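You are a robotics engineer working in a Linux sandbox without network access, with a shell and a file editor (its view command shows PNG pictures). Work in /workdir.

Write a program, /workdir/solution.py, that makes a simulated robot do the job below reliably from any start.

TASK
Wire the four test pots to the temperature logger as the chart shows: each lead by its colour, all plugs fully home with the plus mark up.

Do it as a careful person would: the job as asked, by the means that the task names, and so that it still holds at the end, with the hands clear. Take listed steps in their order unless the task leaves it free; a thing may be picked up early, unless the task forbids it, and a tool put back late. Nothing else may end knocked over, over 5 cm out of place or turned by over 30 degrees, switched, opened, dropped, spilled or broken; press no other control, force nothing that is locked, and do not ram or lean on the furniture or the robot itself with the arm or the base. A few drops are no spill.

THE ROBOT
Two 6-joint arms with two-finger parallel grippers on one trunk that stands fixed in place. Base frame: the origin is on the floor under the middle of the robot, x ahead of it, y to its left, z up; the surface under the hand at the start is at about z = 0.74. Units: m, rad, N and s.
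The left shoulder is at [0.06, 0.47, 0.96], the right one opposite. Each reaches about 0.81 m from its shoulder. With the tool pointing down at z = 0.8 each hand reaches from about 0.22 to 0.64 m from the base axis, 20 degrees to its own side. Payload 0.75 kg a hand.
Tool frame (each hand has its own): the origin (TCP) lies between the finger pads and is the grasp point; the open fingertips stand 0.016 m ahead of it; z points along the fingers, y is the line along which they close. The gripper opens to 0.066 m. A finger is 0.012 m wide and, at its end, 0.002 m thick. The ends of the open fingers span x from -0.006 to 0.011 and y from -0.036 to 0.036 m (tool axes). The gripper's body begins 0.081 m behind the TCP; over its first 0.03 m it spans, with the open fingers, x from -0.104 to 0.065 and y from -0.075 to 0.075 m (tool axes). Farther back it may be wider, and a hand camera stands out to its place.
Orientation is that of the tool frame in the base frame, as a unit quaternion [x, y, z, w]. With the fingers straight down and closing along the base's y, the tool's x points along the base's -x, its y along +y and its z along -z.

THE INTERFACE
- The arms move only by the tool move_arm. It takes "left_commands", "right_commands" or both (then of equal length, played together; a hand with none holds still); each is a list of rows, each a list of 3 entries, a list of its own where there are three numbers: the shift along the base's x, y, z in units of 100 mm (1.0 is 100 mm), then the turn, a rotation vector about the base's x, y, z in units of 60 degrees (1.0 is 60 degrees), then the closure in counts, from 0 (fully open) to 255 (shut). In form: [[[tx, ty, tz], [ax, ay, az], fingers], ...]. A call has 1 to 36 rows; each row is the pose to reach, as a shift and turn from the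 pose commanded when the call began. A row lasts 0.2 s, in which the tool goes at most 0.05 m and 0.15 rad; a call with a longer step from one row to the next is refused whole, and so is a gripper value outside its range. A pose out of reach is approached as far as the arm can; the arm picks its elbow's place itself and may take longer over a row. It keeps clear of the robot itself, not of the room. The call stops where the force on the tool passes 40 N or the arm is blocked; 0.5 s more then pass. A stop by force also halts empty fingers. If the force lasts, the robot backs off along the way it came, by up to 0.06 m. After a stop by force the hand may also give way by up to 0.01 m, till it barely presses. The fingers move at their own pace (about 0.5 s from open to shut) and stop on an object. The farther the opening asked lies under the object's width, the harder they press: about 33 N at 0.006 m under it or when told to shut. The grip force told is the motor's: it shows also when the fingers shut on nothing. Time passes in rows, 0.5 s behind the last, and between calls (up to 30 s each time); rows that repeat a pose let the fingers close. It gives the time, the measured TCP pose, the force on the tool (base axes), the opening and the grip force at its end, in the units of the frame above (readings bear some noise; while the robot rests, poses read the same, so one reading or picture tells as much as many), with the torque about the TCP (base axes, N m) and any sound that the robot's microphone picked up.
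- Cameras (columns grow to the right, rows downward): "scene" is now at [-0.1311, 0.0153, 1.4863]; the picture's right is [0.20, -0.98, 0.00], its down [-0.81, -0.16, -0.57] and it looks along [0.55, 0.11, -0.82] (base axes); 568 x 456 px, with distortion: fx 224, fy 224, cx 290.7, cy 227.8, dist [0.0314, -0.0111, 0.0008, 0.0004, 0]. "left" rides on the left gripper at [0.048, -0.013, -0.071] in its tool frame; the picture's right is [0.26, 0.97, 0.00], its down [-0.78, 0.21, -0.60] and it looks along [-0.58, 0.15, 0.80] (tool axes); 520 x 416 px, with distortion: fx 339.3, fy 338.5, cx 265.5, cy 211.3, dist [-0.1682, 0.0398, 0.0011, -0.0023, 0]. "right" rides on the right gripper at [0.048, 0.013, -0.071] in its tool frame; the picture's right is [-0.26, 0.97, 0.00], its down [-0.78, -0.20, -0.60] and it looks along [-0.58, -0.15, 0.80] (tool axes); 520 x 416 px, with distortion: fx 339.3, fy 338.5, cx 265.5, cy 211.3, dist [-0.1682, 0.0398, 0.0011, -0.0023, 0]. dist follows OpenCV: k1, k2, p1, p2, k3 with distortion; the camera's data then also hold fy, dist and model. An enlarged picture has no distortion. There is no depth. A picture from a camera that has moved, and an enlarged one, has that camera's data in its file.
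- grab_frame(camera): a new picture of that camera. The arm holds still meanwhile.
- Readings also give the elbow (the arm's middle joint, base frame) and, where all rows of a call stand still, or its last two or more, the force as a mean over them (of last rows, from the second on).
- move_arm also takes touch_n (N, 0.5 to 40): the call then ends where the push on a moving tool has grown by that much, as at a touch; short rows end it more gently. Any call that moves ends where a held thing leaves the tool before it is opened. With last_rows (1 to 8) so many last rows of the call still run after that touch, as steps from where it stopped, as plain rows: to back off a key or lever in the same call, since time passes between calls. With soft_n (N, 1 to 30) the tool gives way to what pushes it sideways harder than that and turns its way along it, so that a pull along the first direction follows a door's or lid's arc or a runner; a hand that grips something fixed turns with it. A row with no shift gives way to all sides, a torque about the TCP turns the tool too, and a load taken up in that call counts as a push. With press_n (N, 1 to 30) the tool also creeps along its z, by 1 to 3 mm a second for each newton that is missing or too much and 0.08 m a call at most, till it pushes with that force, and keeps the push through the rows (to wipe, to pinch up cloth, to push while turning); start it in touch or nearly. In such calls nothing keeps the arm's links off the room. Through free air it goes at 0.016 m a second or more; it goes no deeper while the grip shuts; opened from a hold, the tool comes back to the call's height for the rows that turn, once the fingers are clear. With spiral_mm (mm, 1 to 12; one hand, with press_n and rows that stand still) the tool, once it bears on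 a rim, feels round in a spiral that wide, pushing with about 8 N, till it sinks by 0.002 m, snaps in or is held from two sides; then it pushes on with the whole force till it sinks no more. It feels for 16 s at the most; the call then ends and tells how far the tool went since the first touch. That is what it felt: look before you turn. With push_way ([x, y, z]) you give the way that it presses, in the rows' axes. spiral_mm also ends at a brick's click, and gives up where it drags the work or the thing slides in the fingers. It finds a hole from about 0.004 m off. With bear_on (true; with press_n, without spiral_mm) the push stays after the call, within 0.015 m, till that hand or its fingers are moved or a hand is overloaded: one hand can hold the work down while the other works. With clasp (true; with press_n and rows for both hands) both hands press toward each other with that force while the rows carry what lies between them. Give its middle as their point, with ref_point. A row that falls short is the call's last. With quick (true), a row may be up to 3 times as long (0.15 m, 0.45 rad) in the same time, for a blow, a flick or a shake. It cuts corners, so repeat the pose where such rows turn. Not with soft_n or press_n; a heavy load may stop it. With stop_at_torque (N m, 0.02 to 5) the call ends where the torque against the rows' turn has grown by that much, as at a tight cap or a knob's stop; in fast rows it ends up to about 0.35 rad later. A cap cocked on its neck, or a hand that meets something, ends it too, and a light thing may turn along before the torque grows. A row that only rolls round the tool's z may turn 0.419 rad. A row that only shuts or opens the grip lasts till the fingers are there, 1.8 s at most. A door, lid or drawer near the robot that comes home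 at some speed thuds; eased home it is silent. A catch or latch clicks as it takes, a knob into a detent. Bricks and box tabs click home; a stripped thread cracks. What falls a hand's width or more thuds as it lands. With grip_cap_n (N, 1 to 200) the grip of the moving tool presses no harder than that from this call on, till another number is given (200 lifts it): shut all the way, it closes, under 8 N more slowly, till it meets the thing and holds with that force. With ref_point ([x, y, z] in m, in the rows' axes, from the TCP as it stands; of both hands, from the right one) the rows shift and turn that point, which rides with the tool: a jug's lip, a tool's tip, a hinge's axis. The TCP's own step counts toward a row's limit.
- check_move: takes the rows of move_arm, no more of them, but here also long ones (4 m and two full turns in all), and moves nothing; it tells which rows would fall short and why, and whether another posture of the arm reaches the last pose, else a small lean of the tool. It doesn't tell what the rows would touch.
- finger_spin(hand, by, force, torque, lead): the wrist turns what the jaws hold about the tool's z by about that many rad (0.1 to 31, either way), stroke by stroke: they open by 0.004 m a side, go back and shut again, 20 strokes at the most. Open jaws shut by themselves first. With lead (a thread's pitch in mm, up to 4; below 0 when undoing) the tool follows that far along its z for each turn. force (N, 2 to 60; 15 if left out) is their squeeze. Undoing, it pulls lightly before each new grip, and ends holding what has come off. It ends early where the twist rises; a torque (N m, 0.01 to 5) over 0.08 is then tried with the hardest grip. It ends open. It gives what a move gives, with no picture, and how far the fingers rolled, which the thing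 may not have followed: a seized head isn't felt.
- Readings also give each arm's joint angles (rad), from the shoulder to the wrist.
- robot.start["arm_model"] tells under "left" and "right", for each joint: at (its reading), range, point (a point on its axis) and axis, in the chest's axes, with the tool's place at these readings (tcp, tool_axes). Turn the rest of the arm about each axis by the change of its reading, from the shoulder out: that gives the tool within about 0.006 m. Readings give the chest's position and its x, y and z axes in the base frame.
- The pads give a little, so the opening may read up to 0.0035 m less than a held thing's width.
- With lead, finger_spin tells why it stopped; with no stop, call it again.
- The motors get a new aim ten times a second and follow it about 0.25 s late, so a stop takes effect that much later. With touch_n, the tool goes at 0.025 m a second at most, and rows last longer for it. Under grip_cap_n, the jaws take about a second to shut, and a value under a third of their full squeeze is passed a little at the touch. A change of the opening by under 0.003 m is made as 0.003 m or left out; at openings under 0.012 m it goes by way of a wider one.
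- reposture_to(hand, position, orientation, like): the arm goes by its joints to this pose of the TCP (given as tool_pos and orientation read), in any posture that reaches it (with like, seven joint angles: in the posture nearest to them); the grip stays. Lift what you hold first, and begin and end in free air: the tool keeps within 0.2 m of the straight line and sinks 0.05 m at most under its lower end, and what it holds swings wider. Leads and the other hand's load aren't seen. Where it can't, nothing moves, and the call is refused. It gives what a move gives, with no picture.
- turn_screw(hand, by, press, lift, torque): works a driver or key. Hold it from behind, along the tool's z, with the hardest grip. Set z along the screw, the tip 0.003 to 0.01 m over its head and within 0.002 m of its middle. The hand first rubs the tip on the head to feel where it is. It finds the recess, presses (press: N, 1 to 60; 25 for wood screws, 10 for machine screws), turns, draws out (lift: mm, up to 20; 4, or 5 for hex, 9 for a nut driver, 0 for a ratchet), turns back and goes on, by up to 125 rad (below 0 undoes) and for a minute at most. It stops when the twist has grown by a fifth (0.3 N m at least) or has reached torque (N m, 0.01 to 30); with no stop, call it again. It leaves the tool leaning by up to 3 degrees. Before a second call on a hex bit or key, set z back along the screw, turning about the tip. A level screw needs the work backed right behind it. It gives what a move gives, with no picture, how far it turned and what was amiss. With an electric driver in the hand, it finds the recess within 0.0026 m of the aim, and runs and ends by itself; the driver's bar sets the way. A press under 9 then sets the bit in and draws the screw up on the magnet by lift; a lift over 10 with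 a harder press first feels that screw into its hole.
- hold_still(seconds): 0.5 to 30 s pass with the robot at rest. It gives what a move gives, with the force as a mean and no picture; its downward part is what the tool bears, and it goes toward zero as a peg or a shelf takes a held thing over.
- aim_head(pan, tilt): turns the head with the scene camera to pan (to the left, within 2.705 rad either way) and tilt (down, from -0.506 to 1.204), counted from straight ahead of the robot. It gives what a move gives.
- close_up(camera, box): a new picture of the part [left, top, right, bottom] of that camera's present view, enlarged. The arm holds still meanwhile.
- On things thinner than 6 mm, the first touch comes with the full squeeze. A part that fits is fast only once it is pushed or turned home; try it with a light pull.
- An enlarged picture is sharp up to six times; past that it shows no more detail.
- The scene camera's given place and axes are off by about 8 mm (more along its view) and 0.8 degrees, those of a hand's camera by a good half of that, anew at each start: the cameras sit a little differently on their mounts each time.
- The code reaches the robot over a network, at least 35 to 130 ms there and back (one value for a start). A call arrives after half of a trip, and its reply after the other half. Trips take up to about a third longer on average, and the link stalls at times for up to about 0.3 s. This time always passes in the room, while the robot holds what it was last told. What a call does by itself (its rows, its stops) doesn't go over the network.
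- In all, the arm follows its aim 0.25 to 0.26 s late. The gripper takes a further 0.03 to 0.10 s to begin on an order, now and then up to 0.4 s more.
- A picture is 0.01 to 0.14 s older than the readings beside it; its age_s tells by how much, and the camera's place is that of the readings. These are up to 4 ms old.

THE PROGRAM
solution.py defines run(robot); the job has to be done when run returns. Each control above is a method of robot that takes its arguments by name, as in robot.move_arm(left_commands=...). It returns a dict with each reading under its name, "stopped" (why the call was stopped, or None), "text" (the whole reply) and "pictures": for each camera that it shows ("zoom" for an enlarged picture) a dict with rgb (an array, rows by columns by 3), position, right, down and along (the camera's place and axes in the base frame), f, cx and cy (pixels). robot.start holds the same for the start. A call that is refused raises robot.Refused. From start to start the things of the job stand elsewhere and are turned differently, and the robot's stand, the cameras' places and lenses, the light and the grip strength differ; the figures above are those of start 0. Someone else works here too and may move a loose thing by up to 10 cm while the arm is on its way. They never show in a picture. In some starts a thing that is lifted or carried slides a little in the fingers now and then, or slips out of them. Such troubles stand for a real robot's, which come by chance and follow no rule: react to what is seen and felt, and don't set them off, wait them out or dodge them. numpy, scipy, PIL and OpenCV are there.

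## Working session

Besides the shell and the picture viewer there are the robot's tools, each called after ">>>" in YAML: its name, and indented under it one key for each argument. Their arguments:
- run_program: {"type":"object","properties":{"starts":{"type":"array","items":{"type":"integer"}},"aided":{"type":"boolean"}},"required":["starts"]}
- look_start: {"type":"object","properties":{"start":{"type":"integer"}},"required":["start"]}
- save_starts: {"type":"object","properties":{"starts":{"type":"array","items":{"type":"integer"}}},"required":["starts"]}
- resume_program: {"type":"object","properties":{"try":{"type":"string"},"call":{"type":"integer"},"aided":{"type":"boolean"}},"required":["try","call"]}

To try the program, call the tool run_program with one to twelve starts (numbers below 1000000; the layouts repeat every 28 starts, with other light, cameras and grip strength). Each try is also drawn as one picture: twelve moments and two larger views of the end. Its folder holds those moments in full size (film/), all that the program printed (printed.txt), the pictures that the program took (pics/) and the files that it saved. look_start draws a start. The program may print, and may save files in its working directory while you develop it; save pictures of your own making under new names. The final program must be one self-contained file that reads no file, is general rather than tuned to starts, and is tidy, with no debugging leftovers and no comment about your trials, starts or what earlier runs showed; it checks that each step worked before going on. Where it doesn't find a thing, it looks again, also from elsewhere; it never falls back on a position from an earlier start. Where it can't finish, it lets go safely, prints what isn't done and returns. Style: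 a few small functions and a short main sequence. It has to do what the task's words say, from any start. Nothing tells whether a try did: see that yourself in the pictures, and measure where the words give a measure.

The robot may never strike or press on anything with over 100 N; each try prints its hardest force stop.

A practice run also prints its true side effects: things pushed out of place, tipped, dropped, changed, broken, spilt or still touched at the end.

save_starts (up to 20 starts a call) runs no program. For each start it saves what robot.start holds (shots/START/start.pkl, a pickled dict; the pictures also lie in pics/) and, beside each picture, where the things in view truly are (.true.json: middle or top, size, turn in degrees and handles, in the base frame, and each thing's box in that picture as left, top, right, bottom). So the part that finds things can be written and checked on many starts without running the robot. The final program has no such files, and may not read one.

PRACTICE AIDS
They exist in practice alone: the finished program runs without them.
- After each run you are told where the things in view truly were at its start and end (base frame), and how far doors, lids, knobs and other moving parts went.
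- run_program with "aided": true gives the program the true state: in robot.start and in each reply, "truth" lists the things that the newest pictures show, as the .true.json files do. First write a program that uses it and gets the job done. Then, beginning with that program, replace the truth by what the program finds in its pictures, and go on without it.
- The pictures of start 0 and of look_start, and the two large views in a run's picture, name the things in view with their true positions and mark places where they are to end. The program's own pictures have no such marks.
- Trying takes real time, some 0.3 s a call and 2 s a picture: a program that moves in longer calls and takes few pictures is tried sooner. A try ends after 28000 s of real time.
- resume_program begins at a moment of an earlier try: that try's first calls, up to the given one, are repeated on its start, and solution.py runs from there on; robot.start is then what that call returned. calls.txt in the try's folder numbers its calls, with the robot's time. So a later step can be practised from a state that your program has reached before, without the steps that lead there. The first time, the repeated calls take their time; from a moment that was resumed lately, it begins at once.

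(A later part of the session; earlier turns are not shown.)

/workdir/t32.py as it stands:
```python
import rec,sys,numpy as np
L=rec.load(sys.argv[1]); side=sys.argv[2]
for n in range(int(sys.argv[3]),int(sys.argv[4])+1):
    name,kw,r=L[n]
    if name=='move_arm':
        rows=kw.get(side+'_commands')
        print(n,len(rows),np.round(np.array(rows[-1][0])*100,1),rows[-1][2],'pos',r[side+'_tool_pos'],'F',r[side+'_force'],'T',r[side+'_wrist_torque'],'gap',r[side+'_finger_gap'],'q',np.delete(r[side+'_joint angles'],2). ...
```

>>> run_program:
  starts: [364,365,366,373,375,381,382,388,390,391]

```text
start 364: the program ran to its end; ended at 929 s after 641 calls; force stops 0; side effects: none; picture: runs/033_start364/film.png
truly, at the start (base frame, m): yellow lead middle [0.346, 0.286, 0.742]; yellow plug middle [0.456, 0.306, 0.746], turned -98.0 degrees; yellow plug middle [0.446, 0.237, 0.746], turned -98.0 degrees; green lead middle [0.266, -0.255, 0.742]; green plug middle [0.352, -0.184, 0.746], turned -69.0 degrees; green plug middle [0.378, -0.249, 0.746], turned -69.0 degrees; orange lead middle [0.263, 0.395, 0.743]; orange plug middle [0.344, 0.465, 0.746], turned -60.0 degrees; orange plug middle [0.355, 0.433, 0.746], turned -52.0 degrees; purple lead middle [0.365, 0.081, 0.742]; purple plug middle [0.476, 0.094, 0.746], turned -102.0 degrees; purple plug middle [0.462, 0.026, 0.746], turned -102.0 degrees
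truly, at the end (base frame, m): yellow lead middle [0.42, 0.221, 0.754]; yellow plug middle [0.512, 0.39, 0.78], turned -90.0 degrees; yellow plug middle [0.512, 0.056, 0.78], turned -91.0 degrees; green lead middle [0.405, 0.214, 0.756]; green plug middle [0.512, 0.275, 0.78], turned -90.0 degrees; green plug middle [0.512, 0.156, 0.78], turned -92.0 degrees; orange lead middle [0.405, -0.052, 0.756]; orange plug middle [0.512, 0.005, 0.78], turned -91.0 degrees; orange plug middle [0.512, -0.115, 0.78], turned -90.0 degrees; purple lead middle [0.42, -0.061, 0.754]; purple plug middle [0.512, 0.105, 0.78], turned -90.0 degrees; purple plug middle [0.512, -0.23, 0.78], turned -90.0 degrees
trying again: the fingers did not close on the green plug's sides
all eight plugs are home

start 365: the program ran to its end; ended at 764 s after 608 calls; force stops 0; side effects: none; picture: runs/033_start365/film.png
truly, at the start (base frame, m): yellow lead middle [0.281, 0.156, 0.742]; yellow plug middle [0.392, 0.154, 0.746], turned -109.0 degrees; yellow plug middle [0.369, 0.088, 0.746], turned -109.0 degrees; green lead middle [0.252, -0.281, 0.742]; green plug middle [0.339, -0.211, 0.746], turned -70.0 degrees; green plug middle [0.364, -0.276, 0.746], turned -70.0 degrees; orange lead middle [0.234, 0.322, 0.74]; orange plug middle [0.34, 0.358, 0.746], turned -89.0 degrees; orange plug middle [0.341, 0.288, 0.746], turned -89.0 degrees; purple lead middle [0.359, -0.112, 0.742]; purple plug middle [0.445, -0.086, 0.746], turned -65.0 degrees; purple plug middle [0.475, -0.15, 0.746], turned -65.0 degrees
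truly, at the end (base frame, m): yellow lead middle [0.42, 0.171, 0.754]; yellow plug middle [0.512, 0.34, 0.78], turned -90.0 degrees; yellow plug middle [0.512, 0.005, 0.78], turned -90.0 degrees; green lead middle [0.406, 0.165, 0.755]; green plug middle [0.512, 0.225, 0.78], turned -90.0 degrees; green plug middle [0.512, 0.105, 0.78], turned -90.0 degrees; orange lead middle [0.405, -0.106, 0.756]; orange plug middle [0.512, -0.045, 0.78], turned -91.0 degrees; orange plug middle [0.512, -0.165, 0.78], turned -90.0 degrees; purple lead middle [0.418, -0.107, 0.756]; purple plug middle [0.512, 0.055, 0.78], turned -90.0 degrees; purple plug middle [0.512, -0.28, 0.78], turned -90.0 degrees
all eight plugs are home

start 366: the program ran to its end; ended at 989 s after 693 calls; force stops 0; side effects: none; picture: runs/033_start366/film.png
truly, at the start (base frame, m): yellow lead middle [0.321, 0.152, 0.742]; yellow plug middle [0.424, 0.196, 0.746], turned -85.0 degrees; yellow plug middle [0.43, 0.126, 0.746], turned -85.0 degrees; green lead middle [0.302, -0.284, 0.743]; green plug middle [0.413, -0.288, 0.746], turned -110.0 degrees; green plug middle [0.389, -0.353, 0.746], turned -110.0 degrees; orange lead middle [0.254, 0.356, 0.742]; orange plug middle [0.365, 0.351, 0.746], turned -111.0 degrees; orange plug middle [0.34, 0.285, 0.746], turned -111.0 degrees; purple lead middle [0.343, -0.146, 0.743]; purple plug middle [0.432, -0.079, 0.746], turned -72.0 degrees; purple plug middle [0.454, -0.146, 0.746], turned -72.0 degrees
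truly, at the end (base frame, m): yellow lead middle [0.42, 0.172, 0.754]; yellow plug middle [0.512, 0.341, 0.78], turned -91.0 degrees; yellow plug middle [0.512, 0.006, 0.78], turned -91.0 degrees; green lead middle [0.405, 0.163, 0.755]; green plug middle [0.511, 0.225, 0.78], turned -90.0 degrees; green plug middle [0.512, 0.106, 0.78], turned -90.0 degrees; orange lead middle [0.404, -0.105, 0.756]; orange plug middle [0.512, -0.045, 0.78], turned -91.0 degrees; orange plug middle [0.512, -0.165, 0.78], turned -90.0 degrees; purple lead middle [0.42, -0.11, 0.754]; purple plug middle [0.512, 0.055, 0.78], turned -90.0 degrees; purple plug middle [0.512, -0.28, 0.78], turned -90.0 degrees
trying again: the orange plug sits badly in the fingers
trying again: the orange plug sits badly in the fingers
all eight plugs are home

start 373: the program ran to its end; ended at 1142 s after 906 calls; force stops 0; side effects: none; picture: runs/033_start373/film.png
truly, at the start (base frame, m): yellow lead middle [0.282, 0.196, 0.743]; yellow plug middle [0.392, 0.221, 0.747], turned -95.0 degrees; yellow plug middle [0.385, 0.152, 0.746], turned -95.0 degrees; green lead middle [0.371, -0.392, 0.742]; green plug middle [0.438, -0.302, 0.746], turned -55.0 degrees; green plug middle [0.478, -0.36, 0.746], turned -55.0 degrees; orange lead middle [0.319, 0.346, 0.743]; orange plug middle [0.411, 0.409, 0.746], turned -74.0 degrees; orange plug middle [0.43, 0.342, 0.746], turned -74.0 degrees; purple lead middle [0.269, -0.051, 0.742]; purple plug middle [0.38, -0.04, 0.746], turned -102.0 degrees; purple plug middle [0.365, -0.108, 0.746], turned -102.0 degrees
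truly, at the end (base frame, m): yellow lead middle [0.42, 0.171, 0.754]; yellow plug middle [0.512, 0.34, 0.78], turned -90.0 degrees; yellow plug middle [0.512, 0.005, 0.78], turned -90.0 degrees; green lead middle [0.405, 0.164, 0.756]; green plug middle [0.512, 0.226, 0.78], turned -90.0 degrees; green plug middle [0.512, 0.106, 0.78], turned -91.0 degrees; orange lead middle [0.405, -0.105, 0.756]; orange plug middle [0.512, -0.045, 0.78], turned -90.0 degrees; orange plug middle [0.512, -0.165, 0.78], turned -90.0 degrees; purple lead middle [0.421, -0.112, 0.754]; purple plug middle [0.512, 0.055, 0.78], turned -90.0 degrees; purple plug middle [0.512, -0.28, 0.78], turned -90.0 degrees
trying again: the green plug did not go into CH 1
all eight plugs are home

start 375: the program ran to its end; ended at 948 s after 698 calls; force stops 0; side effects: none; picture: runs/033_start375/film.png
truly, at the start (base frame, m): yellow lead middle [0.331, 0.1, 0.745]; yellow plug middle [0.449, 0.112, 0.746], turned -99.0 degrees; yellow plug middle [0.424, 0.044, 0.747], turned -103.0 degrees; green lead middle [0.333, -0.26, 0.742]; green plug middle [0.4, -0.171, 0.746], turned -55.0 degrees; green plug middle [0.44, -0.228, 0.746], turned -55.0 degrees; orange lead middle [0.316, 0.235, 0.742]; orange plug middle [0.405, 0.304, 0.746], turned -71.0 degrees; orange plug middle [0.429, 0.238, 0.746], turned -70.0 degrees; purple lead middle [0.35, -0.047, 0.742]; purple plug middle [0.452, -0.004, 0.746], turned -87.0 degrees; purple plug middle [0.458, -0.074, 0.746], turned -85.0 degrees
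truly, at the end (base frame, m): yellow lead middle [0.419, 0.171, 0.754]; yellow plug middle [0.511, 0.341, 0.78], turned -91.0 degrees; yellow plug middle [0.512, 0.005, 0.78], turned -90.0 degrees; green lead middle [0.405, 0.164, 0.756]; green plug middle [0.512, 0.226, 0.78], turned -91.0 degrees; green plug middle [0.512, 0.105, 0.78], turned -91.0 degrees; orange lead middle [0.405, -0.106, 0.756]; orange plug middle [0.512, -0.045, 0.78], turned -91.0 degrees; orange plug middle [0.512, -0.165, 0.78], turned -90.0 degrees; purple lead middle [0.42, -0.11, 0.753]; purple plug middle [0.512, 0.055, 0.78], turned -91.0 degrees; purple plug middle [0.512, -0.28, 0.78], turned -90.0 degrees
all eight plugs are home

start 381: the program ran to its end; ended at 823 s after 621 calls; force stops 0; side effects: none; picture: runs/033_start381/film.png
truly, at the start (base frame, m): yellow lead middle [0.338, 0.21, 0.743]; yellow plug middle [0.403, 0.3, 0.746], turned -54.0 degrees; yellow plug middle [0.444, 0.243, 0.746], turned -54.0 degrees; green lead middle [0.355, -0.249, 0.742]; green plug middle [0.465, -0.228, 0.746], turned -98.0 degrees; green plug middle [0.455, -0.298, 0.746], turned -98.0 degrees; orange lead middle [0.313, 0.432, 0.742]; orange plug middle [0.424, 0.437, 0.746], turned -106.0 degrees; orange plug middle [0.405, 0.369, 0.746], turned -106.0 degrees; purple lead middle [0.364, 0.142, 0.743]; purple plug middle [0.474, 0.13, 0.746], turned -115.0 degrees; purple plug middle [0.445, 0.066, 0.746], turned -115.0 degrees
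truly, at the end (base frame, m): yellow lead middle [0.42, 0.222, 0.754]; yellow plug middle [0.512, 0.391, 0.78], turned -91.0 degrees; yellow plug middle [0.512, 0.055, 0.78], turned -90.0 degrees; green lead middle [0.405, 0.212, 0.755]; green plug middle [0.512, 0.275, 0.78], turned -90.0 degrees; green plug middle [0.512, 0.155, 0.78], turned -90.0 degrees; orange lead middle [0.405, -0.051, 0.756]; orange plug middle [0.512, 0.006, 0.78], turned -91.0 degrees; orange plug middle [0.512, -0.115, 0.78], turned -90.0 degrees; purple lead middle [0.42, -0.061, 0.754]; purple plug middle [0.512, 0.105, 0.78], turned -90.0 degrees; purple plug middle [0.512, -0.23, 0.78], turned -90.0 degrees
all eight plugs are home

start 382: the program ran to its end; ended at 919 s after 628 calls; force stops 1, the hardest at 40 N; side effects: none; picture: runs/033_start382/film.png
truly, at the start (base frame, m): yellow lead middle [0.271, 0.189, 0.743]; yellow plug middle [0.381, 0.204, 0.747], turned -97.0 degrees; yellow plug middle [0.369, 0.137, 0.746], turned -99.0 degrees; green lead middle [0.26, -0.351, 0.742]; green plug middle [0.348, -0.282, 0.746], turned -70.0 degrees; green plug middle [0.371, -0.348, 0.746], turned -70.0 degrees; orange lead middle [0.294, 0.3, 0.743]; orange plug middle [0.4, 0.341, 0.746], turned -88.0 degrees; orange plug middle [0.402, 0.271, 0.746], turned -88.0 degrees; purple lead middle [0.29, 0.065, 0.745]; purple plug middle [0.409, 0.046, 0.746], turned -128.0 degrees; purple plug middle [0.366, -0.009, 0.746], turned -128.0 degrees
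truly, at the end (base frame, m): yellow lead middle [0.419, 0.176, 0.755]; yellow plug middle [0.512, 0.34, 0.78], turned -91.0 degrees; yellow plug middle [0.512, 0.005, 0.78], turned -91.0 degrees; green lead middle [0.405, 0.167, 0.755]; green plug middle [0.512, 0.225, 0.78], turned -90.0 degrees; green plug middle [0.512, 0.105, 0.78], turned -90.0 degrees; orange lead middle [0.404, -0.106, 0.755]; orange plug middle [0.512, -0.045, 0.78], turned -91.0 degrees; orange plug middle [0.512, -0.165, 0.78], turned -90.0 degrees; purple lead middle [0.419, -0.114, 0.754]; purple plug middle [0.512, 0.056, 0.78], turned -91.0 degrees; purple plug middle [0.512, -0.28, 0.78], turned -90.0 degrees
all eight plugs are home

start 388: the program ran to its end; ended at 924 s after 665 calls; force stops 0; side effects: none; picture: runs/033_start388/film.png
truly, at the start (base frame, m): yellow lead middle [0.271, 0.269, 0.742]; yellow plug middle [0.369, 0.322, 0.746], turned -80.0 degrees; yellow plug middle [0.381, 0.253, 0.746], turned -80.0 degrees; green lead middle [0.262, -0.177, 0.742]; green plug middle [0.361, -0.126, 0.746], turned -81.0 degrees; green plug middle [0.372, -0.195, 0.746], turned -81.0 degrees; orange lead middle [0.312, 0.575, 0.742]; orange plug middle [0.418, 0.539, 0.746], turned -127.0 degrees; orange plug middle [0.376, 0.483, 0.746], turned -127.0 degrees; purple lead middle [0.286, 0.098, 0.743]; purple plug middle [0.381, 0.156, 0.746], turned -78.0 degrees; purple plug middle [0.398, 0.088, 0.746], turned -76.0 degrees; wiring chart middle [0.764, 0.098, 0.903], turned -89.0 degrees
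truly, at the end (base frame, m): yellow lead middle [0.37, 0.271, 0.754]; yellow plug middle [0.462, 0.44, 0.78], turned -90.0 degrees; yellow plug middle [0.462, 0.106, 0.78], turned -90.0 degrees; green lead middle [0.355, 0.264, 0.756]; green plug middle [0.462, 0.326, 0.78], turned -91.0 degrees; green plug middle [0.462, 0.206, 0.78], turned -91.0 degrees; orange lead middle [0.354, 0.001, 0.756]; orange plug middle [0.462, 0.056, 0.78], turned -91.0 degrees; orange plug middle [0.462, -0.065, 0.78], turned -90.0 degrees; purple lead middle [0.37, -0.011, 0.754]; purple plug middle [0.462, 0.155, 0.78], turned -90.0 degrees; purple plug middle [0.462, -0.18, 0.78], turned -90.0 degrees
all eight plugs are home

start 390: the program ran to its end; ended at 1058 s after 812 calls; force stops 2, the hardest at 40 N; side effects: none; picture: runs/033_start390/film.png
truly, at the start (base frame, m): yellow lead middle [0.365, 0.16, 0.742]; yellow plug middle [0.474, 0.135, 0.746], turned -121.0 degrees; yellow plug middle [0.438, 0.075, 0.746], turned -121.0 degrees; green lead middle [0.282, -0.299, 0.743]; green plug middle [0.383, -0.255, 0.746], turned -85.0 degrees; green plug middle [0.391, -0.325, 0.746], turned -84.0 degrees; orange lead middle [0.399, 0.464, 0.742]; orange plug middle [0.506, 0.432, 0.746], turned -125.0 degrees; orange plug middle [0.466, 0.375, 0.746], turned -125.0 degrees; purple lead middle [0.283, -0.139, 0.743]; purple plug middle [0.38, -0.083, 0.746], turned -78.0 degrees; purple plug middle [0.395, -0.151, 0.746], turned -79.0 degrees
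truly, at the end (base frame, m): yellow lead middle [0.419, 0.172, 0.753]; yellow plug middle [0.512, 0.34, 0.78], turned -90.0 degrees; yellow plug middle [0.512, 0.006, 0.78], turned -91.0 degrees; green lead middle [0.403, 0.156, 0.755]; green plug middle [0.511, 0.226, 0.78], turned -91.0 degrees; green plug middle [0.512, 0.105, 0.78], turned -90.0 degrees; orange lead middle [0.405, -0.104, 0.756]; orange plug middle [0.512, -0.044, 0.78], turned -91.0 degrees; orange plug middle [0.512, -0.165, 0.78], turned -90.0 degrees; purple lead middle [0.421, -0.11, 0.754]; purple plug middle [0.512, 0.056, 0.78], turned -90.0 degrees; purple plug middle [0.512, -0.28, 0.78], turned -90.0 degrees
trying again: the green plug did not go into CH 1
all eight plugs are home

start 391: the program ran to its end; ended at 427 s after 277 calls; force stops 8, the hardest at 47 N; side effects: yellow lead is still touched; picture: runs/033_start391/film.png
truly, at the start (base frame, m): yellow lead middle [0.279, 0.213, 0.742]; yellow plug middle [0.387, 0.189, 0.746], turned -121.0 degrees; yellow plug middle [0.351, 0.129, 0.746], turned -121.0 degrees; green lead middle [0.326, -0.31, 0.742]; green plug middle [0.436, -0.291, 0.746], turned -99.0 degrees; green plug middle [0.426, -0.361, 0.746], turned -99.0 degrees; orange lead middle [0.235, 0.335, 0.74]; orange plug middle [0.331, 0.393, 0.746], turned -77.0 degrees; orange plug middle [0.345, 0.324, 0.747], turned -74.0 degrees; purple lead middle [0.333, 0.086, 0.742]; purple plug middle [0.442, 0.062, 0.746], turned -121.0 degrees; purple plug middle [0.406, 0.002, 0.746], turned -121.0 degrees
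truly, at the end (base frame, m): yellow lead middle [0.442, 0.122, 0.802]; yellow plug middle [0.51, 0.337, 0.78], turned -82.0 degrees; yellow plug middle [0.508, 0.001, 0.783], turned -81.0 degrees; green lead middle [0.224, -0.137, 0.739]; green plug middle [0.302, -0.06, 0.746], turned -55.0 degrees; green plug middle [0.341, -0.119, 0.746], turned -73.0 degrees; orange lead middle [0.233, 0.423, 0.738]; orange plug middle [0.346, 0.517, 0.746], turned -66.0 degrees; orange plug middle [0.344, 0.328, 0.746], turned -104.0 degrees; purple lead middle [0.36, 0.022, 0.752]; purple plug middle [0.512, 0.055, 0.78], turned -90.0 degrees; purple plug middle [0.42, -0.048, 0.746], turned -100.0 degrees; wiring chart middle [0.804, 0.125, 0.903], turned -88.0 degrees
trying again: the right arm stopped in row 13 (right hand): the force on the tool passed its limit at 40 N (the readings are from after the stop); the commanded pose is now the measured one
trying again: the right arm stopped in row 9 (right hand): the force on the tool passed its limit at 47 N (the readings are from after the stop); the commanded pose is now the measured one
trying again: the right arm stopped in row 9 (right hand): the force on the tool passed its limit at 46 N (the readings are from after the stop); the commanded pose is now the measured one
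trying again: the right arm stopped in row 9 (right hand): the force on the tool passed its limit at 47 N (the readings are from after the stop); the commanded pose is now the measured one
trying again: the right arm stopped in row 8 (right hand): the force on the tool passed its limit at 40 N (the readings are from after the stop); the commanded pose is now the measured one
trying again: the right arm stopped in row 7 (right hand): the force on the tool passed its limit at 40 N (the readings are from after the stop); the commanded pose is now the measured one
broken off: the right arm stopped in row 7 (right hand): the force on the tool passed its limit at 40 N (the readings are from after the stop); the commanded pose is now the measured one
not done: no plug is home in CH 1, CH 4, pot 2, pot 3, pot 4
```

View /workdir/runs/033_start391/film.png

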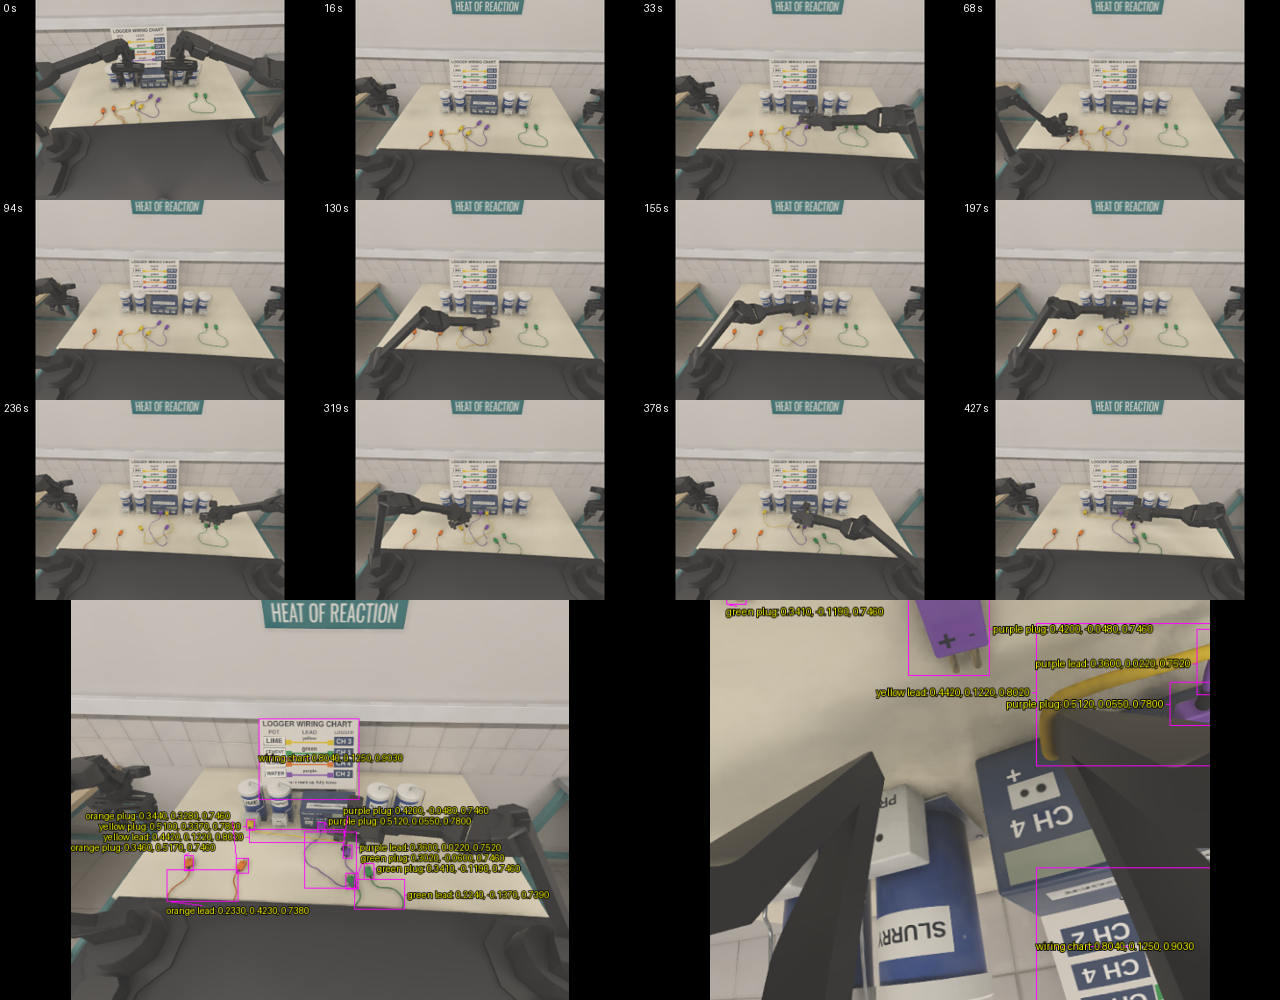

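```bash
cd /workdir && grep -E "MOVE|PLAN|FAILED|pick|REPO|HEARD|HOME|put" runs/033_start391/log.txt | cut -c1-200; tail -22 runs/033_start391/log.txt | cut -c1-200; cat maps.sh; ./maps.sh 033_start391; ls runs/033_start391/film runs/033_start391/ov | tail -40
```

```text
#26 PLAN [y<o,p<y] n15 c31.3 oL>35,52 gL>31,-6 gR>35,-12 yR>*(5.0) pL>* oL>35,40 yL>* pR>*(4.2) gL>35,16 gR>* gL>* oR>31,6 oL>31,14 oR>* oL>*
#26 MOVE orange CH 4 from [347. 393.] 10 to [354. 520.]
#26  pick left orange 30 tip 1.8
#28    REPOSTURE [2.76, 1.45, -0.19, -0.87] [-4.9  2.3 -2.2] None
#48   put [ 1.6 -0.1 -0.6] [-1.1  1.  -0.3] [-1.4 -1.1  3. ]
#55 PLAN [p<y] n14 c30.5 yR>*(5.0) pL>* yL>* gL>31,-6 gR>35,-12 pR>*(4.2) oL>40,38 gL>35,16 gR>* gL>* oR>31,6 oL>31,14 oR>* oL>*
#55 MOVE yellow CH 3 from [365. 119.] -30 to socket
#55  pick left yellow 36 tip 1.8
#91  HOME
#98 PLAN [p<y] n13 c25.2 pL>* oL>40,38 gL>31,-6 gR>35,-12 yL>* pR>*(4.2) gL>35,16 gR>* gL>* oR>31,6 oL>31,14 oR>* oL>*
#98 MOVE purple CH 2 from [455.  53.] -30 to socket
#98  pick left purple 30 tip 1.8
#136  HOME
#143 PLAN [p<y] n12 c22.4 gL>31,-6 gR>35,-12 yL>* pR>*(4.2) oL>40,38 gL>35,16 gR>* gL>* oR>31,6 oL>31,14 oR>* oL>*
#143 MOVE green pot 2 from [ 451. -291.] -10 to [309. -60.]
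#143  pick right green 22 tip 1.8
#160   put [ 0.6  0.4 -0.3] [-1.3 -0.1  0. ] [ -3.1 -11.2   3.4]
#167 PLAN [p<y] n11 c21.4 gR>35,-12 yL>* pR>*(4.2) oL>40,38 gL>35,16 gR>* gL>* oR>31,6 oL>31,14 oR>* oL>*
#167 MOVE green CH 1 from [ 407. -343.] -60 to [ 354. -120.]
#167  pick right green 26 tip 1.8
#187   put [-0.6 -0.4 -1.2] [-0.2  1.1 -0. ] [-3.7 -8.3  3.1]
#194 PLAN [p<y] n10 c20.3 yL>* pR>*(4.2) oL>40,38 gL>35,16 gR>* gL>* oR>31,6 oL>31,14 oR>* oL>*
#194 MOVE yellow pot 1 from [401. 203.] 40 to socket
#194  pick left yellow 22 tip 1.8
#232  HOME
#239 PLAN [p<y] n9 c19.6 pR>*(6.0) oL>40,38 gL>35,16 gR>* gL>* oR>31,6 oL>31,14 oR>* oL>*
#239 MOVE purple pot 4 from [428.  10.] -20 to socket hemmed
#239  pick right purple 26 tip 4.5
#254 send FAILED the right arm stopped in row 13 (right hand): the force on the tool passed its limit at 40 N (the readings are from after the stop); the commanded pose is now the measured one
#255 send FAILED the right arm stopped in row 9 (right hand): the force on the tool passed its limit at 47 N (the readings are from after the stop); the commanded pose is now the measured one
#256 send FAILED the right arm stopped in row 9 (right hand): the force on the tool passed its limit at 46 N (the readings are from after the stop); the commanded pose is now the measured one
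#257 send FAILED the right arm stopped in row 9 (right hand): the force on the tool passed its limit at 47 N (the readings are from after the stop); the commanded pose is now the measured one
#257 plug_in FAILED the right arm stopped in row 9 (right hand): the force on the tool passed its limit at 47 N (the readings are from after the stop); the commanded pose is now the measured one
#261   put [ 0.5  1.4 -0.1] [-0.3 -0.4  0.5] [ 8.7 15.4  3.8]
#264 send FAILED the right arm stopped in row 8 (right hand): the force on the tool passed its limit at 40 N (the readings are from after the stop); the commanded pose is now the measured one
#267 send FAILED the right arm stopped in row 7 (right hand): the force on the tool passed its limit at 40 N (the readings are from after the stop); the commanded pose is now the measured one
#270 send FAILED the right arm stopped in row 7 (right hand): the force on the tool passed its limit at 40 N (the readings are from after the stop); the commanded pose is now the measured one
#277 send FAILED the right arm stopped in row 6 (right hand): the force on the tool passed its limit at 40 N (the readings are from after the stop); the commanded pose is now the measured one
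#232  HOME
#239 PLAN [p<y] n9 c19.6 pR>*(6.0) oL>40,38 gL>35,16 gR>* gL>* oR>31,6 oL>31,14 oR>* oL>*
#239 MOVE purple pot 4 from [428.  10.] -20 to socket hemmed
#239  pick right purple 26 tip 4.5
#241    plug [-3.6 -1.7 -1.5] -4 q [0.75, -0.48, 1.33]
#243    plug [-0.1  0.3  0.3] 0 q [0.68, -0.47, 1.35]
#246    plug [-0.2 -0.2 -0.1] 0 q [0.66, -0.47, 1.33]
#248    creep 1 [ 0.1 -1.1 -3. ] [ 0.9 -0.3  0.7] [ 9.2 16.3 -2.6]
#251    creep 3 [  0.9  -0.3 -11.3] [ 0.4 -0.5 -0.2] [ 4.9  9.1 -0.1]
#253   held [ 0.3 -0.2  1. ] [-1.9 -0.5  2. ] gap 0.0249
#253  plug_in pot 4
#254 send FAILED the right arm stopped in row 13 (right hand): the force on the tool passed its limit at 40 N (the readings are from after the stop); the commanded pose is now the measured one
#255 send FAILED the right arm stopped in row 9 (right hand): the force on the tool passed its limit at 47 N (the readings are from after the stop); the commanded pose is now the measured one
#256 send FAILED the right arm stopped in row 9 (right hand): the force on the tool passed its limit at 46 N (the readings are from after the stop); the commanded pose is now the measured one
#257 send FAILED the right arm stopped in row 9 (right hand): the force on the tool passed its limit at 47 N (the readings are from after the stop); the commanded pose is now the measured one
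#257 plug_in FAILED the right arm stopped in row 9 (right hand): the force on the tool passed its limit at 47 N (the readings are from after the stop); the commanded pose is now the measured one
#261    creep 3 [  2.7  -2.1 -10.3] [-0.5 -1.3  0.2] [ 8.7 15.4  3.8]
#261   put [ 0.5  1.4 -0.1] [-0.3 -0.4  0.5] [ 8.7 15.4  3.8]
#264 send FAILED the right arm stopped in row 8 (right hand): the force on the tool passed its limit at 40 N (the readings are from after the stop); the commanded pose is now the measured one
#267 send FAILED the right arm stopped in row 7 (right hand): the force on the tool passed its limit at 40 N (the readings are from after the stop); the commanded pose is now the measured one
#270 send FAILED the right arm stopped in row 7 (right hand): the force on the tool passed its limit at 40 N (the readings are from after the stop); the commanded pose is now the measured one
#277 send FAILED the right arm stopped in row 6 (right hand): the force on the tool passed its limit at 40 N (the readings are from after the stop); the commanded pose is now the measured one
#!/bin/bash
# maps.sh run [first] [count] [cols] [scale]
python3 - "$@" <<'PY'
import sys,glob,cv2,numpy as np
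a=sys.argv; f=sorted(glob.glob(f'/workdir/runs/{a[1]}/ov/*map.jpg')); i=int(a[2]) if len(a)>2 else 0; n=int(a[3]) if len(a)>3 else 18; c=int(a[4]) if len(a)>4 else 3; s=float(a[5]) if len(a)>5 else 0.65
ims=[cv2.resize(cv2.imread(x),None,fx=s,fy=s,interpolation=cv2.INTER_AREA) for x in f[i:i+n]]; ims+=[0*ims[0]]*(-len(ims)%c)
cv2.imwrite('/workdir/v/a.png',np.vstack([np.hstack(ims[k:k+c]) for k in range(0,len(ims),c)])); print(len(f))
PY
7
114plug.jpg
114sock.jpg
116holes.jpg
116plug.jpg
118holes.jpg
118plug.jpg
120holes.jpg
120plug.jpg
122holes.jpg
122plug.jpg
143map.jpg
145plug.jpg
147plug.jpg
150plug.jpg
156plug.jpg
167map.jpg
169plug.jpg
171plug.jpg
174plug.jpg
184plug.jpg
194map.jpg
196plug.jpg
198plug.jpg
201plug.jpg
209plug.jpg
211plug.jpg
211sock.jpg
213holes.jpg
213plug.jpg
215holes.jpg
215plug.jpg
217holes.jpg
217plug.jpg
219holes.jpg
219plug.jpg
239map.jpg
241plug.jpg
243plug.jpg
246plug.jpg
253plug.jpg
```

```bash
cd /workdir && python - <<'E'
import cv2,numpy as np
d='runs/033_start391/ov/'
a=[cv2.imread(d+f) for f in ('241plug.jpg','243plug.jpg','246plug.jpg','253plug.jpg')]
m=[cv2.imread(d+f) for f in ('194map.jpg','239map.jpg')]
top=np.hstack([cv2.resize(x,(400,320)) for x in a]); bot=np.hstack(m); bot=cv2.resize(bot,(1600,int(bot.shape[0]*1600/bot.shape[1])))
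cv2.imwrite('v/a.png',np.vstack([top,bot]))
E
python t32.py 033_start391 right 240 277 | cut -c1-230
```

```text
240 22 [ 101.   552.4 -201.3] 0 pos [0.4034, 0.0118, 0.8002] F [-9.0, -16.9, 2.3] T [-0.07, 0.07, -0.02] gap 0.0661 q [1.103, 1.066, 0.752, -0.475, 1.337, 1.463] None 
242 3 [ 8.  -0.7 -8.5] 0 pos [0.409, 0.0132, 0.7921] F [-10.0, -18.4, 2.8] T [0.2, -0.01, 0.08] gap 0.0661 q [1.091, 1.112, 0.688, -0.461, 1.356, 1.524] None 
244 3 [  2.9   1.9 -11. ] 0 pos [0.4116, 0.015, 0.781] F [-10.4, -17.8, 3.1] T [-0.11, 0.09, -0.1] gap 0.0661 q [1.089, 1.143, 0.661, -0.464, 1.344, 1.524] None 
245 1 [0. 0. 0.] 120 pos [0.4123, 0.0162, 0.7809] F [1.2, 2.2, 1.9] T [-0.15, 0.12, -0.07] gap 0.035 q [1.089, 1.143, 0.661, -0.466, 1.339, 1.527] None 
247 3 [-3.8  4.8 10.7] 120 pos [0.41, 0.0154, 0.7755] F [7.8, 15.9, -2.2] T [-0.21, 0.03, -0.03] gap 0.035 q [1.091, 1.143, 0.681, -0.464, 1.325, 1.529] None 
248 1 [ 0.1 -1.1 -3. ] 120 pos [0.4092, 0.0146, 0.7718] F [9.2, 16.3, -2.6] T [-0.19, 0.07, -0.1] gap 0.035 q [1.093, 1.143, 0.693, -0.464, 1.314, 1.534] None 
249 1 [ 0.6 -0.3 -8. ] 120 pos [0.4093, 0.0154, 0.7695] F [6.9, 13.9, -1.5] T [-0.1, 0.09, -0.09] gap 0.035 q [1.093, 1.143, 0.702, -0.464, 1.299, 1.541] None 
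250 1 [ 0.7 -1.  -7.9] 120 pos [0.4095, 0.0169, 0.7671] F [-0.1, -0.3, 0.6] T [-0.06, 0.09, -0.09] gap 0.035 q [1.093, 1.141, 0.709, -0.466, 1.283, 1.546] None 
251 1 [ 0.6 -2.7 -6.6] 120 pos [0.4097, 0.0147, 0.7607] F [4.9, 9.1, -0.1] T [-0.14, 0.08, -0.07] gap 0.035 q [1.091, 1.141, 0.733, -0.469, 1.26, 1.557] None 
252 1 [0. 0. 0.] 255 pos [0.4102, 0.0142, 0.7602] F [5.6, 10.3, 1.7] T [-0.12, 0.12, -0.14] gap 0.0249 q [1.091, 1.141, 0.737, -0.473, 1.257, 1.559] None 
254 28 [   5.3 -287.8   24.6] 255 pos [0.4152, -0.0448, 0.8218] F [1.3, -0.4, -4.4] T [0.29, -0.1, 0.06] gap 0.026 q [1.03, 0.771, 1.26, -0.524, 1.026, 1.414] STOP 
255 24 [   0.5 -229.4  -51. ] 255 pos [0.4156, -0.0476, 0.8193] F [4.4, 3.8, -4.6] T [0.17, -0.04, -0.04] gap 0.026 q [1.023, 0.728, 1.361, -0.56, 0.904, 1.424] STOP 
256 23 [ 2.000e-01 -2.117e+02 -4.870e+01] 255 pos [0.4157, -0.0477, 0.8177] F [3.6, 2.3, -2.8] T [0.22, -0.08, 0.08] gap 0.026 q [1.018, 0.702, 1.421, -0.581, 0.822, 1.419] STOP 
257 24 [-2.000e-01 -2.413e+02 -4.670e+01] 255 pos [0.4155, -0.049, 0.8175] F [3.4, 3.5, -3.4] T [0.17, -0.13, -0.03] gap 0.026 q [1.011, 0.677, 1.477, -0.604, 0.747, 1.431] STOP 
258 14 [ -0.2  -3.9 -52.7] 255 pos [0.4137, -0.0457, 0.7714] F [3.0, 7.1, 4.5] T [-0.06, 0.05, -0.18] gap 0.026 q [1.011, 0.819, 1.351, -0.531, 0.831, 1.344] None 
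259 1 [ 2.  -1.6 -7.6] 255 pos [0.4156, -0.0462, 0.7651] F [0.3, 3.1, 5.2] T [-0.07, -0.02, -0.2] gap 0.026 q [1.007, 0.831, 1.351, -0.538, 0.815, 1.349] None 
260 1 [ 0.8 -1.6 -4. ] 255 pos [0.4167, -0.0459, 0.7626] F [4.3, 9.5, 4.8] T [-0.08, 0.0, -0.2] gap 0.026 q [1.007, 0.838, 1.351, -0.543, 0.805, 1.354] None 
261 1 [-0.3 -1.9 -1.5] 255 pos [0.4169, -0.0465, 0.7609] F [8.7, 15.4, 3.8] T [-0.01, 0.07, -0.21] gap 0.026 q [1.005, 0.838, 1.358, -0.55, 0.792, 1.361] None 
262 2 [ 1.8  9.6 13.8] 255 pos [0.417, -0.0459, 0.7609] F [2.4, 7.7, 1.1] T [0.05, -0.05, -0.13] gap 0.026 q [1.005, 0.838, 1.358, -0.548, 0.791, 1.361] None 
263 1 [0. 0. 0.] 100 pos [0.4171, -0.0475, 0.7613] F [1.4, 5.4, 0.3] T [0.25, 0.02, 0.03] gap 0.0406 q [1.005, 0.838, 1.358, -0.553, 0.798, 1.361] None 
264 9 [-41.5  -0.   77.8] 100 pos [0.4092, -0.0526, 0.8186] F [5.6, 1.9, -3.0] T [-0.24, 0.11, -0.34] gap 0.0454 q [1.018, 0.696, 1.419, -0.539, 0.864, 1.375] STOP 
265 2 [0. 0. 0.] 100 pos [0.4102, -0.0508, 0.8188] F [4.2, -1.1, -3.0] T [-0.03, -0.12, -0.14] gap 0.0417 q [1.018, 0.698, 1.412, -0.539, 0.86, 1.375] None 
266 1 [0. 0. 0.] 94 pos [0.4103, -0.0507, 0.8188] F [4.4, -0.7, -3.2] T [0.01, -0.06, -0.11] gap 0.0417 q [1.018, 0.698, 1.412, -0.539, 0.86, 1.375] None 
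267 9 [-41.1   2.2  77.3] 94 pos [0.4113, -0.0537, 0.829] F [5.0, 1.4, -5.8] T [-0.32, 0.01, -0.36] gap 0.0482 q [1.014, 0.681, 1.407, -0.531, 0.892, 1.365] STOP 
268 2 [0. 0. 0.] 94 pos [0.413, -0.0519, 0.8292] F [6.7, 4.4, -5.8] T [-0.28, 0.12, -0.31] gap 0.044 q [1.014, 0.684, 1.4, -0.531, 0.887, 1.361] None 
269 1 [0. 0. 0.] 85 pos [0.413, -0.0518, 0.8291] F [7.5, 4.2, -5.3] T [-0.25, 0.12, -0.29] gap 0.0437 q [1.014, 0.684, 1.4, -0.531, 0.887, 1.361] None 
270 9 [-40.6   2.1  77.2] 85 pos [0.4124, -0.0538, 0.833] F [6.3, 2.5, -8.4] T [-0.29, 0.1, -0.32] gap 0.0476 q [1.014, 0.684, 1.382, -0.518, 0.923, 1.349] STOP Traceback (most recent call last):
  File "/workdir/t32.py", line 7, in <module>
    print(n,len(rows),np.round(np.array(rows[-1][0])*100,1),rows[-1][2],'pos',r[side+'_tool_pos'],'F',r[side+'_force'],'T',r[side+'_wrist_torque'],'gap',r[side+'_finger_gap'],'q',np.delete(r[side+'_joint angles'],2).tolist(),r['stopped'] and 'STOP',r.get('heard') or '')
            ~~~^^^^^^
TypeError: object of type 'NoneType' has no len()
```

View /workdir/v/a.png

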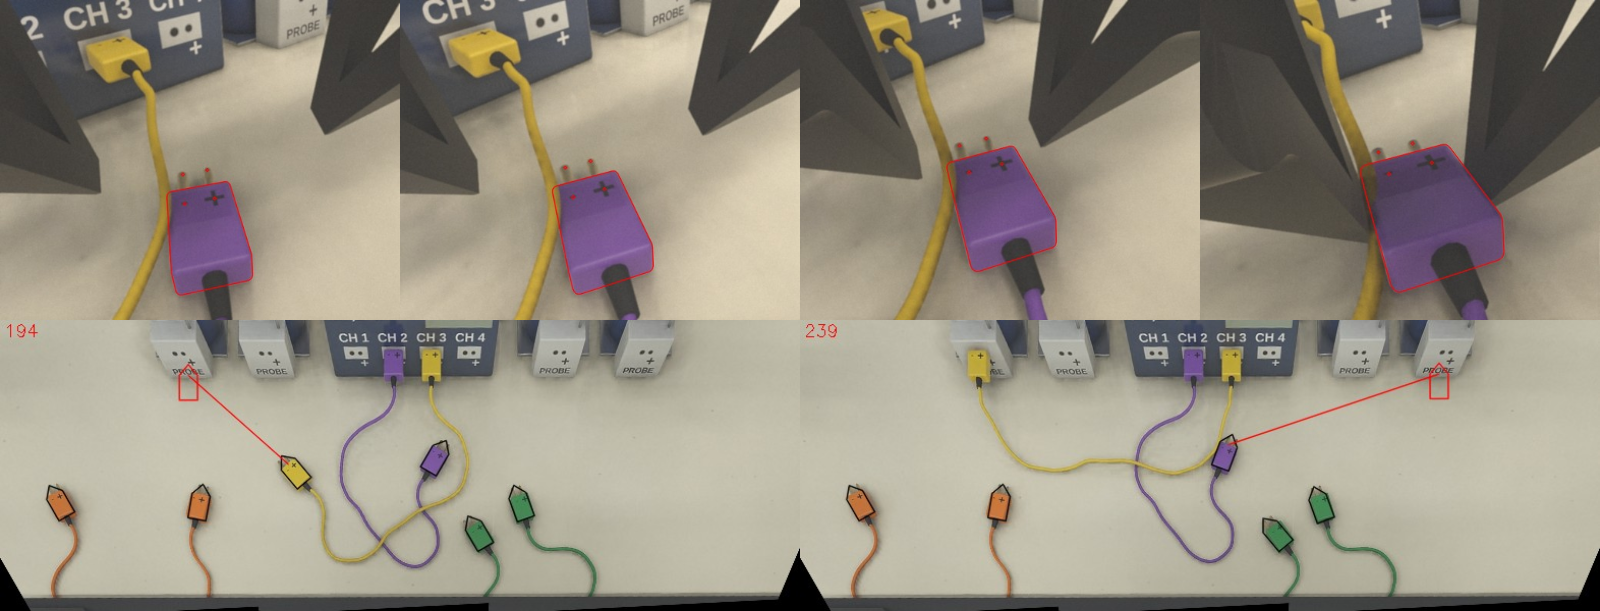

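```bash
cd /workdir && for r in 028 029 030 031 033; do echo "run $r moves $(cat runs/${r}_*/log.txt | grep -c ' MOVE') hemmed $(cat runs/${r}_*/log.txt | grep -c hemmed)"; done; for f in runs/0{29,30,31,33}_*/log.txt; do awk -v f=$(basename $(dirname $f)) '/ MOVE /{h=/hemmed/; if(h) printf "\n%s %s", f, $0} h&&/pick .*tip/{printf " |%s %s",$3,$5} h&&/ held \[/&&/gap/{printf " gap %s",$NF} h&&/FAILED/{printf " FAIL:%s",substr($0,1,60)}' $f; done | cut -c1-220 | grep -v '^$'
```

```text
run 028 moves 0 hemmed 0
run 029 moves 201 hemmed 2
run 030 moves 199 hemmed 2
run 031 moves 174 hemmed 4
run 033 moves 168 hemmed 2
029_start281 #100 MOVE green pot 2 from [ 362. -212.] 20 to [320.  20.] hemmed |right 18 gap 0.0239
029_start298 #427 MOVE orange CH 4 from [409. 289.] 30 to [440. 200.] hemmed |left 26 gap 0.0239
030_start325 #1249 MOVE yellow CH 3 from [387. 100.] 0 to socket hemmed
030_start332 #588 MOVE green CH 1 from [400. 204.] 20 to socket hemmed |left 26 gap 0.024
031_start360 #200 MOVE green pot 2 from [316. -58.] 20 to [284.  -0.] hemmed |right 18 gap 0.0242
031_start362 #496 MOVE orange pot 3 from [503. 381.] -30 to [341. 300.] hemmed |left 18 gap 0.024
031_start363 #225 MOVE purple pot 4 from [432.  22.] -20 to socket hemmed |right 26 FAIL:#242 pick FAILED the fingers did not close on the purple plu
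031_start363 #249 MOVE purple pot 4 from [430.  16.] -20 to socket hemmed |right 30 gap 0.0238
033_start365 #153 MOVE green pot 2 from [ 340. -208.] 20 to [342.  40.] hemmed |right 33 gap 0.0241
033_start391 #239 MOVE purple pot 4 from [428.  10.] -20 to socket hemmed |right 26 gap 0.0249 FAIL:#254 send FAILED the right arm stopped in row 13 (right hand FAIL:#255 send FAILED the right arm stopped in row 9 (rightcat: 'runs/028_*/log.txt': No such file or directory
cat: 'runs/028_*/log.txt': No such file or directory
```

```bash
cd /workdir && for s in 364 366 373 390; do echo == $s; grep -B9 -m1 FAILED runs/033_start$s/log.txt | cut -c1-170; grep FAILED runs/033_start$s/log.txt | cut -c1-120; done; grep REPOST runs/033_*/log.txt
```

```text
== 364
#309  HOME
#316 PLAN [p<y] n8 c11.8 gL>37,20 gR>* gL>* oR>33,22 oL>33,30 oR>37,-4 oL>* oR>*
#316 MOVE green pot 2 from [359. -68.] 0 to [371. 200.]
#316  pick left green 30 tip 1.8
#318    plug [ 3.6 -3.1  7.8] 1 q [0.92, -0.56, 1.16]
#320    plug [-0.7  0.  -1.1] 0 q [0.85, -0.55, 1.16]
#323    plug [-1.  -0.1  0.1] 0 q [0.87, -0.56, 1.12]
#328    creep 4 [ 0.3 -0.8 -2.7] [-0.7  2.1 -1.4] [  4.5 -13.1   8. ]
#330    creep 2 [ -0.7   2.1 -13.4] [ -1.9   2.8 -16. ] [-6.  14.3  2. ]
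#331 pick FAILED the fingers did not close on the green plug's sides
#331 pick FAILED the fingers did not close on the green plug's sides
== 366
#357 PLAN [p<y] n8 c13.2 oR>38,20 oR>34,2 gL>38,16 gR>* gL>* oL>34,10 oR>* oL>*
#357 MOVE orange pot 3 from [374. 274.] -20 to [382. 200.]
#357  pick left orange 33 tip 1.8
#359    plug [ 6.6 -4.5 -1.9] -1 q [2.61, 1.1, -0.23]
#361    plug [-1.7  1.4 -0.2] 0 q [2.55, 0.86, -0.27]
#364    plug [-0.2  0.7 -0.4] 0 q [2.56, 0.74, -0.31]
#366    creep 1 [ 1.  -0.4 -1.6] [ 0.4 -0.3 -0.3] [-0.3 -0.1  4.5]
#369    creep 3 [  0.4  -0.3 -12.3] [-1.2  0.1 -0.7] [-3.9  3.2  3.2]
#371   no plus
#371 sight_held FAILED the orange plug sits badly in the fingers
#371 sight_held FAILED the orange plug sits badly in the fingers
#371 pick FAILED the orange plug sits badly in the fingers
#397 sight_held FAILED the orange plug sits badly in the fingers
#397 pick FAILED the orange plug sits badly in the fingers
== 373
#782   draw_out
#783    push -1.0 [-17.3   0.6  -5.3] [0.4 0.5 0.3] [10.9 -9.2 -5.1] 
#786    holes none at [-42.7   2.2  -2.2] [0.3 0.  0.1]
#788    holes [-0.   0.   0.2] at [-30.5   0.1   2.8] [0.1 0.3 0.3]
#790    holes [-0.   0.1 -0.2] at [-22.9  -0.8   1. ] [-0.2 -0.3 -0.3]
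#798   entered [-14.1  -0.9  -1.4] [-0.3  0.  -0.3] [-15.6   9.    3. ] held [ 0.7  0.5 -0.1] [-0.4 -0.3 -0.1] q [1.28, -0.36, 0.86]
#798   draw_out
#799    push -1.0 [-15.5  -2.5   0.2] [-0.3 -0.3 -0.2] [ 5.1 -4.3 -3.3] 
#800    push -3.0 [-21.5  -5.1  -2.8] [-0.   0.1 -0.5] [ 8.5 -8.8 -3. ] 
#801 plug_in FAILED the green plug did not go into CH 1
#801 plug_in FAILED the green plug did not go into CH 1
== 390
#104    holes [ 0.4  0.3 -0.7] at [-29.8  -0.4  -0.6] [ 0.1 -0.1  0. ]
#106    holes [-0.9 -0.1 -0.2] at [-21.4  -0.9  -1.1] [-0.   0.1 -0. ]
#115   entered [-12.7  -0.9  -0.8] [0.  0.7 0.2] [-23.2  22.4   7.6] held [ 1.1 -0.   1. ] [-0.8 -0.4 -0.9] q [0.82, -0.49, 1.03]
#116    push 3.5 [-11.8  -0.6  -5.2] [ 0.1  0.1 -0.4] [  3.  -13.8   3.6] 
#117    push 7.0 [-10.9  -0.3  -4.6] [ 0.3 -0.1 -0.5] [-3.9 -7.1  1.5] 
#118    push 10.5 [-10.6  -0.   -4.6] [ 0.3  0.4 -0.8] [-23.   13.1  -2.1] 
#119    push 14.0 [-10.1  -0.   -4.6] [ 0.2  0.4 -0.7] [-19.4   2.2  -2.1] 
#120    push 17.5 [-9.4  0.2 -4.7] [ 0.2  0.3 -0.7] [-19.2  -4.9  -0.4] 
#121    push 21.0 [-9.3  0.2 -4.7] [ 0.   0.3 -0.7] [-26.2   2.   -1.1] 
#122 send FAILED the left arm stopped in row 2 (left hand): the force on the tool passed its limit at 40 N (the readings are from after the stop); the commanded pose is n
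#122 send FAILED the left arm stopped in row 2 (left hand): the force on the tool passed its limit at 40 N (the readings
#122 push FAILED the left arm stopped in row 2 (left hand): the force on the tool passed its limit at 40 N (the readings
#123 send FAILED the left arm stopped in row 4 (left hand): the force on the tool passed its limit at 40 N (the readings
#123 push FAILED the left arm stopped in row 4 (left hand): the force on the tool passed its limit at 40 N (the readings
#474 plug_in FAILED the green plug did not go into CH 1
runs/033_start364/log.txt:#474    REPOSTURE [2.86, 1.35, -0.1, -1.03] [-4.8  1.3 -1.6] None
runs/033_start364/log.txt:#497    REPOSTURE [2.81, 1.46, 0.14, -0.98] [-0.6 -0.4 -4. ] None
runs/033_start382/log.txt:#311    REPOSTURE [2.22, -1.12, -0.05, 1.06] [-4.6  5.1 -5.4] None
runs/033_start388/log.txt:#397    REPOSTURE [2.8, -0.35, 0.04, 0.81] [-6.6  3.9 -7.6] None
runs/033_start390/log.txt:#77    REPOSTURE [2.86, 1.22, 0.21, -0.8] [-0.1 -0.5 -3.4] None
runs/033_start391/log.txt:#28    REPOSTURE [2.76, 1.45, -0.19, -0.87] [-4.9  2.3 -2.2] None
```

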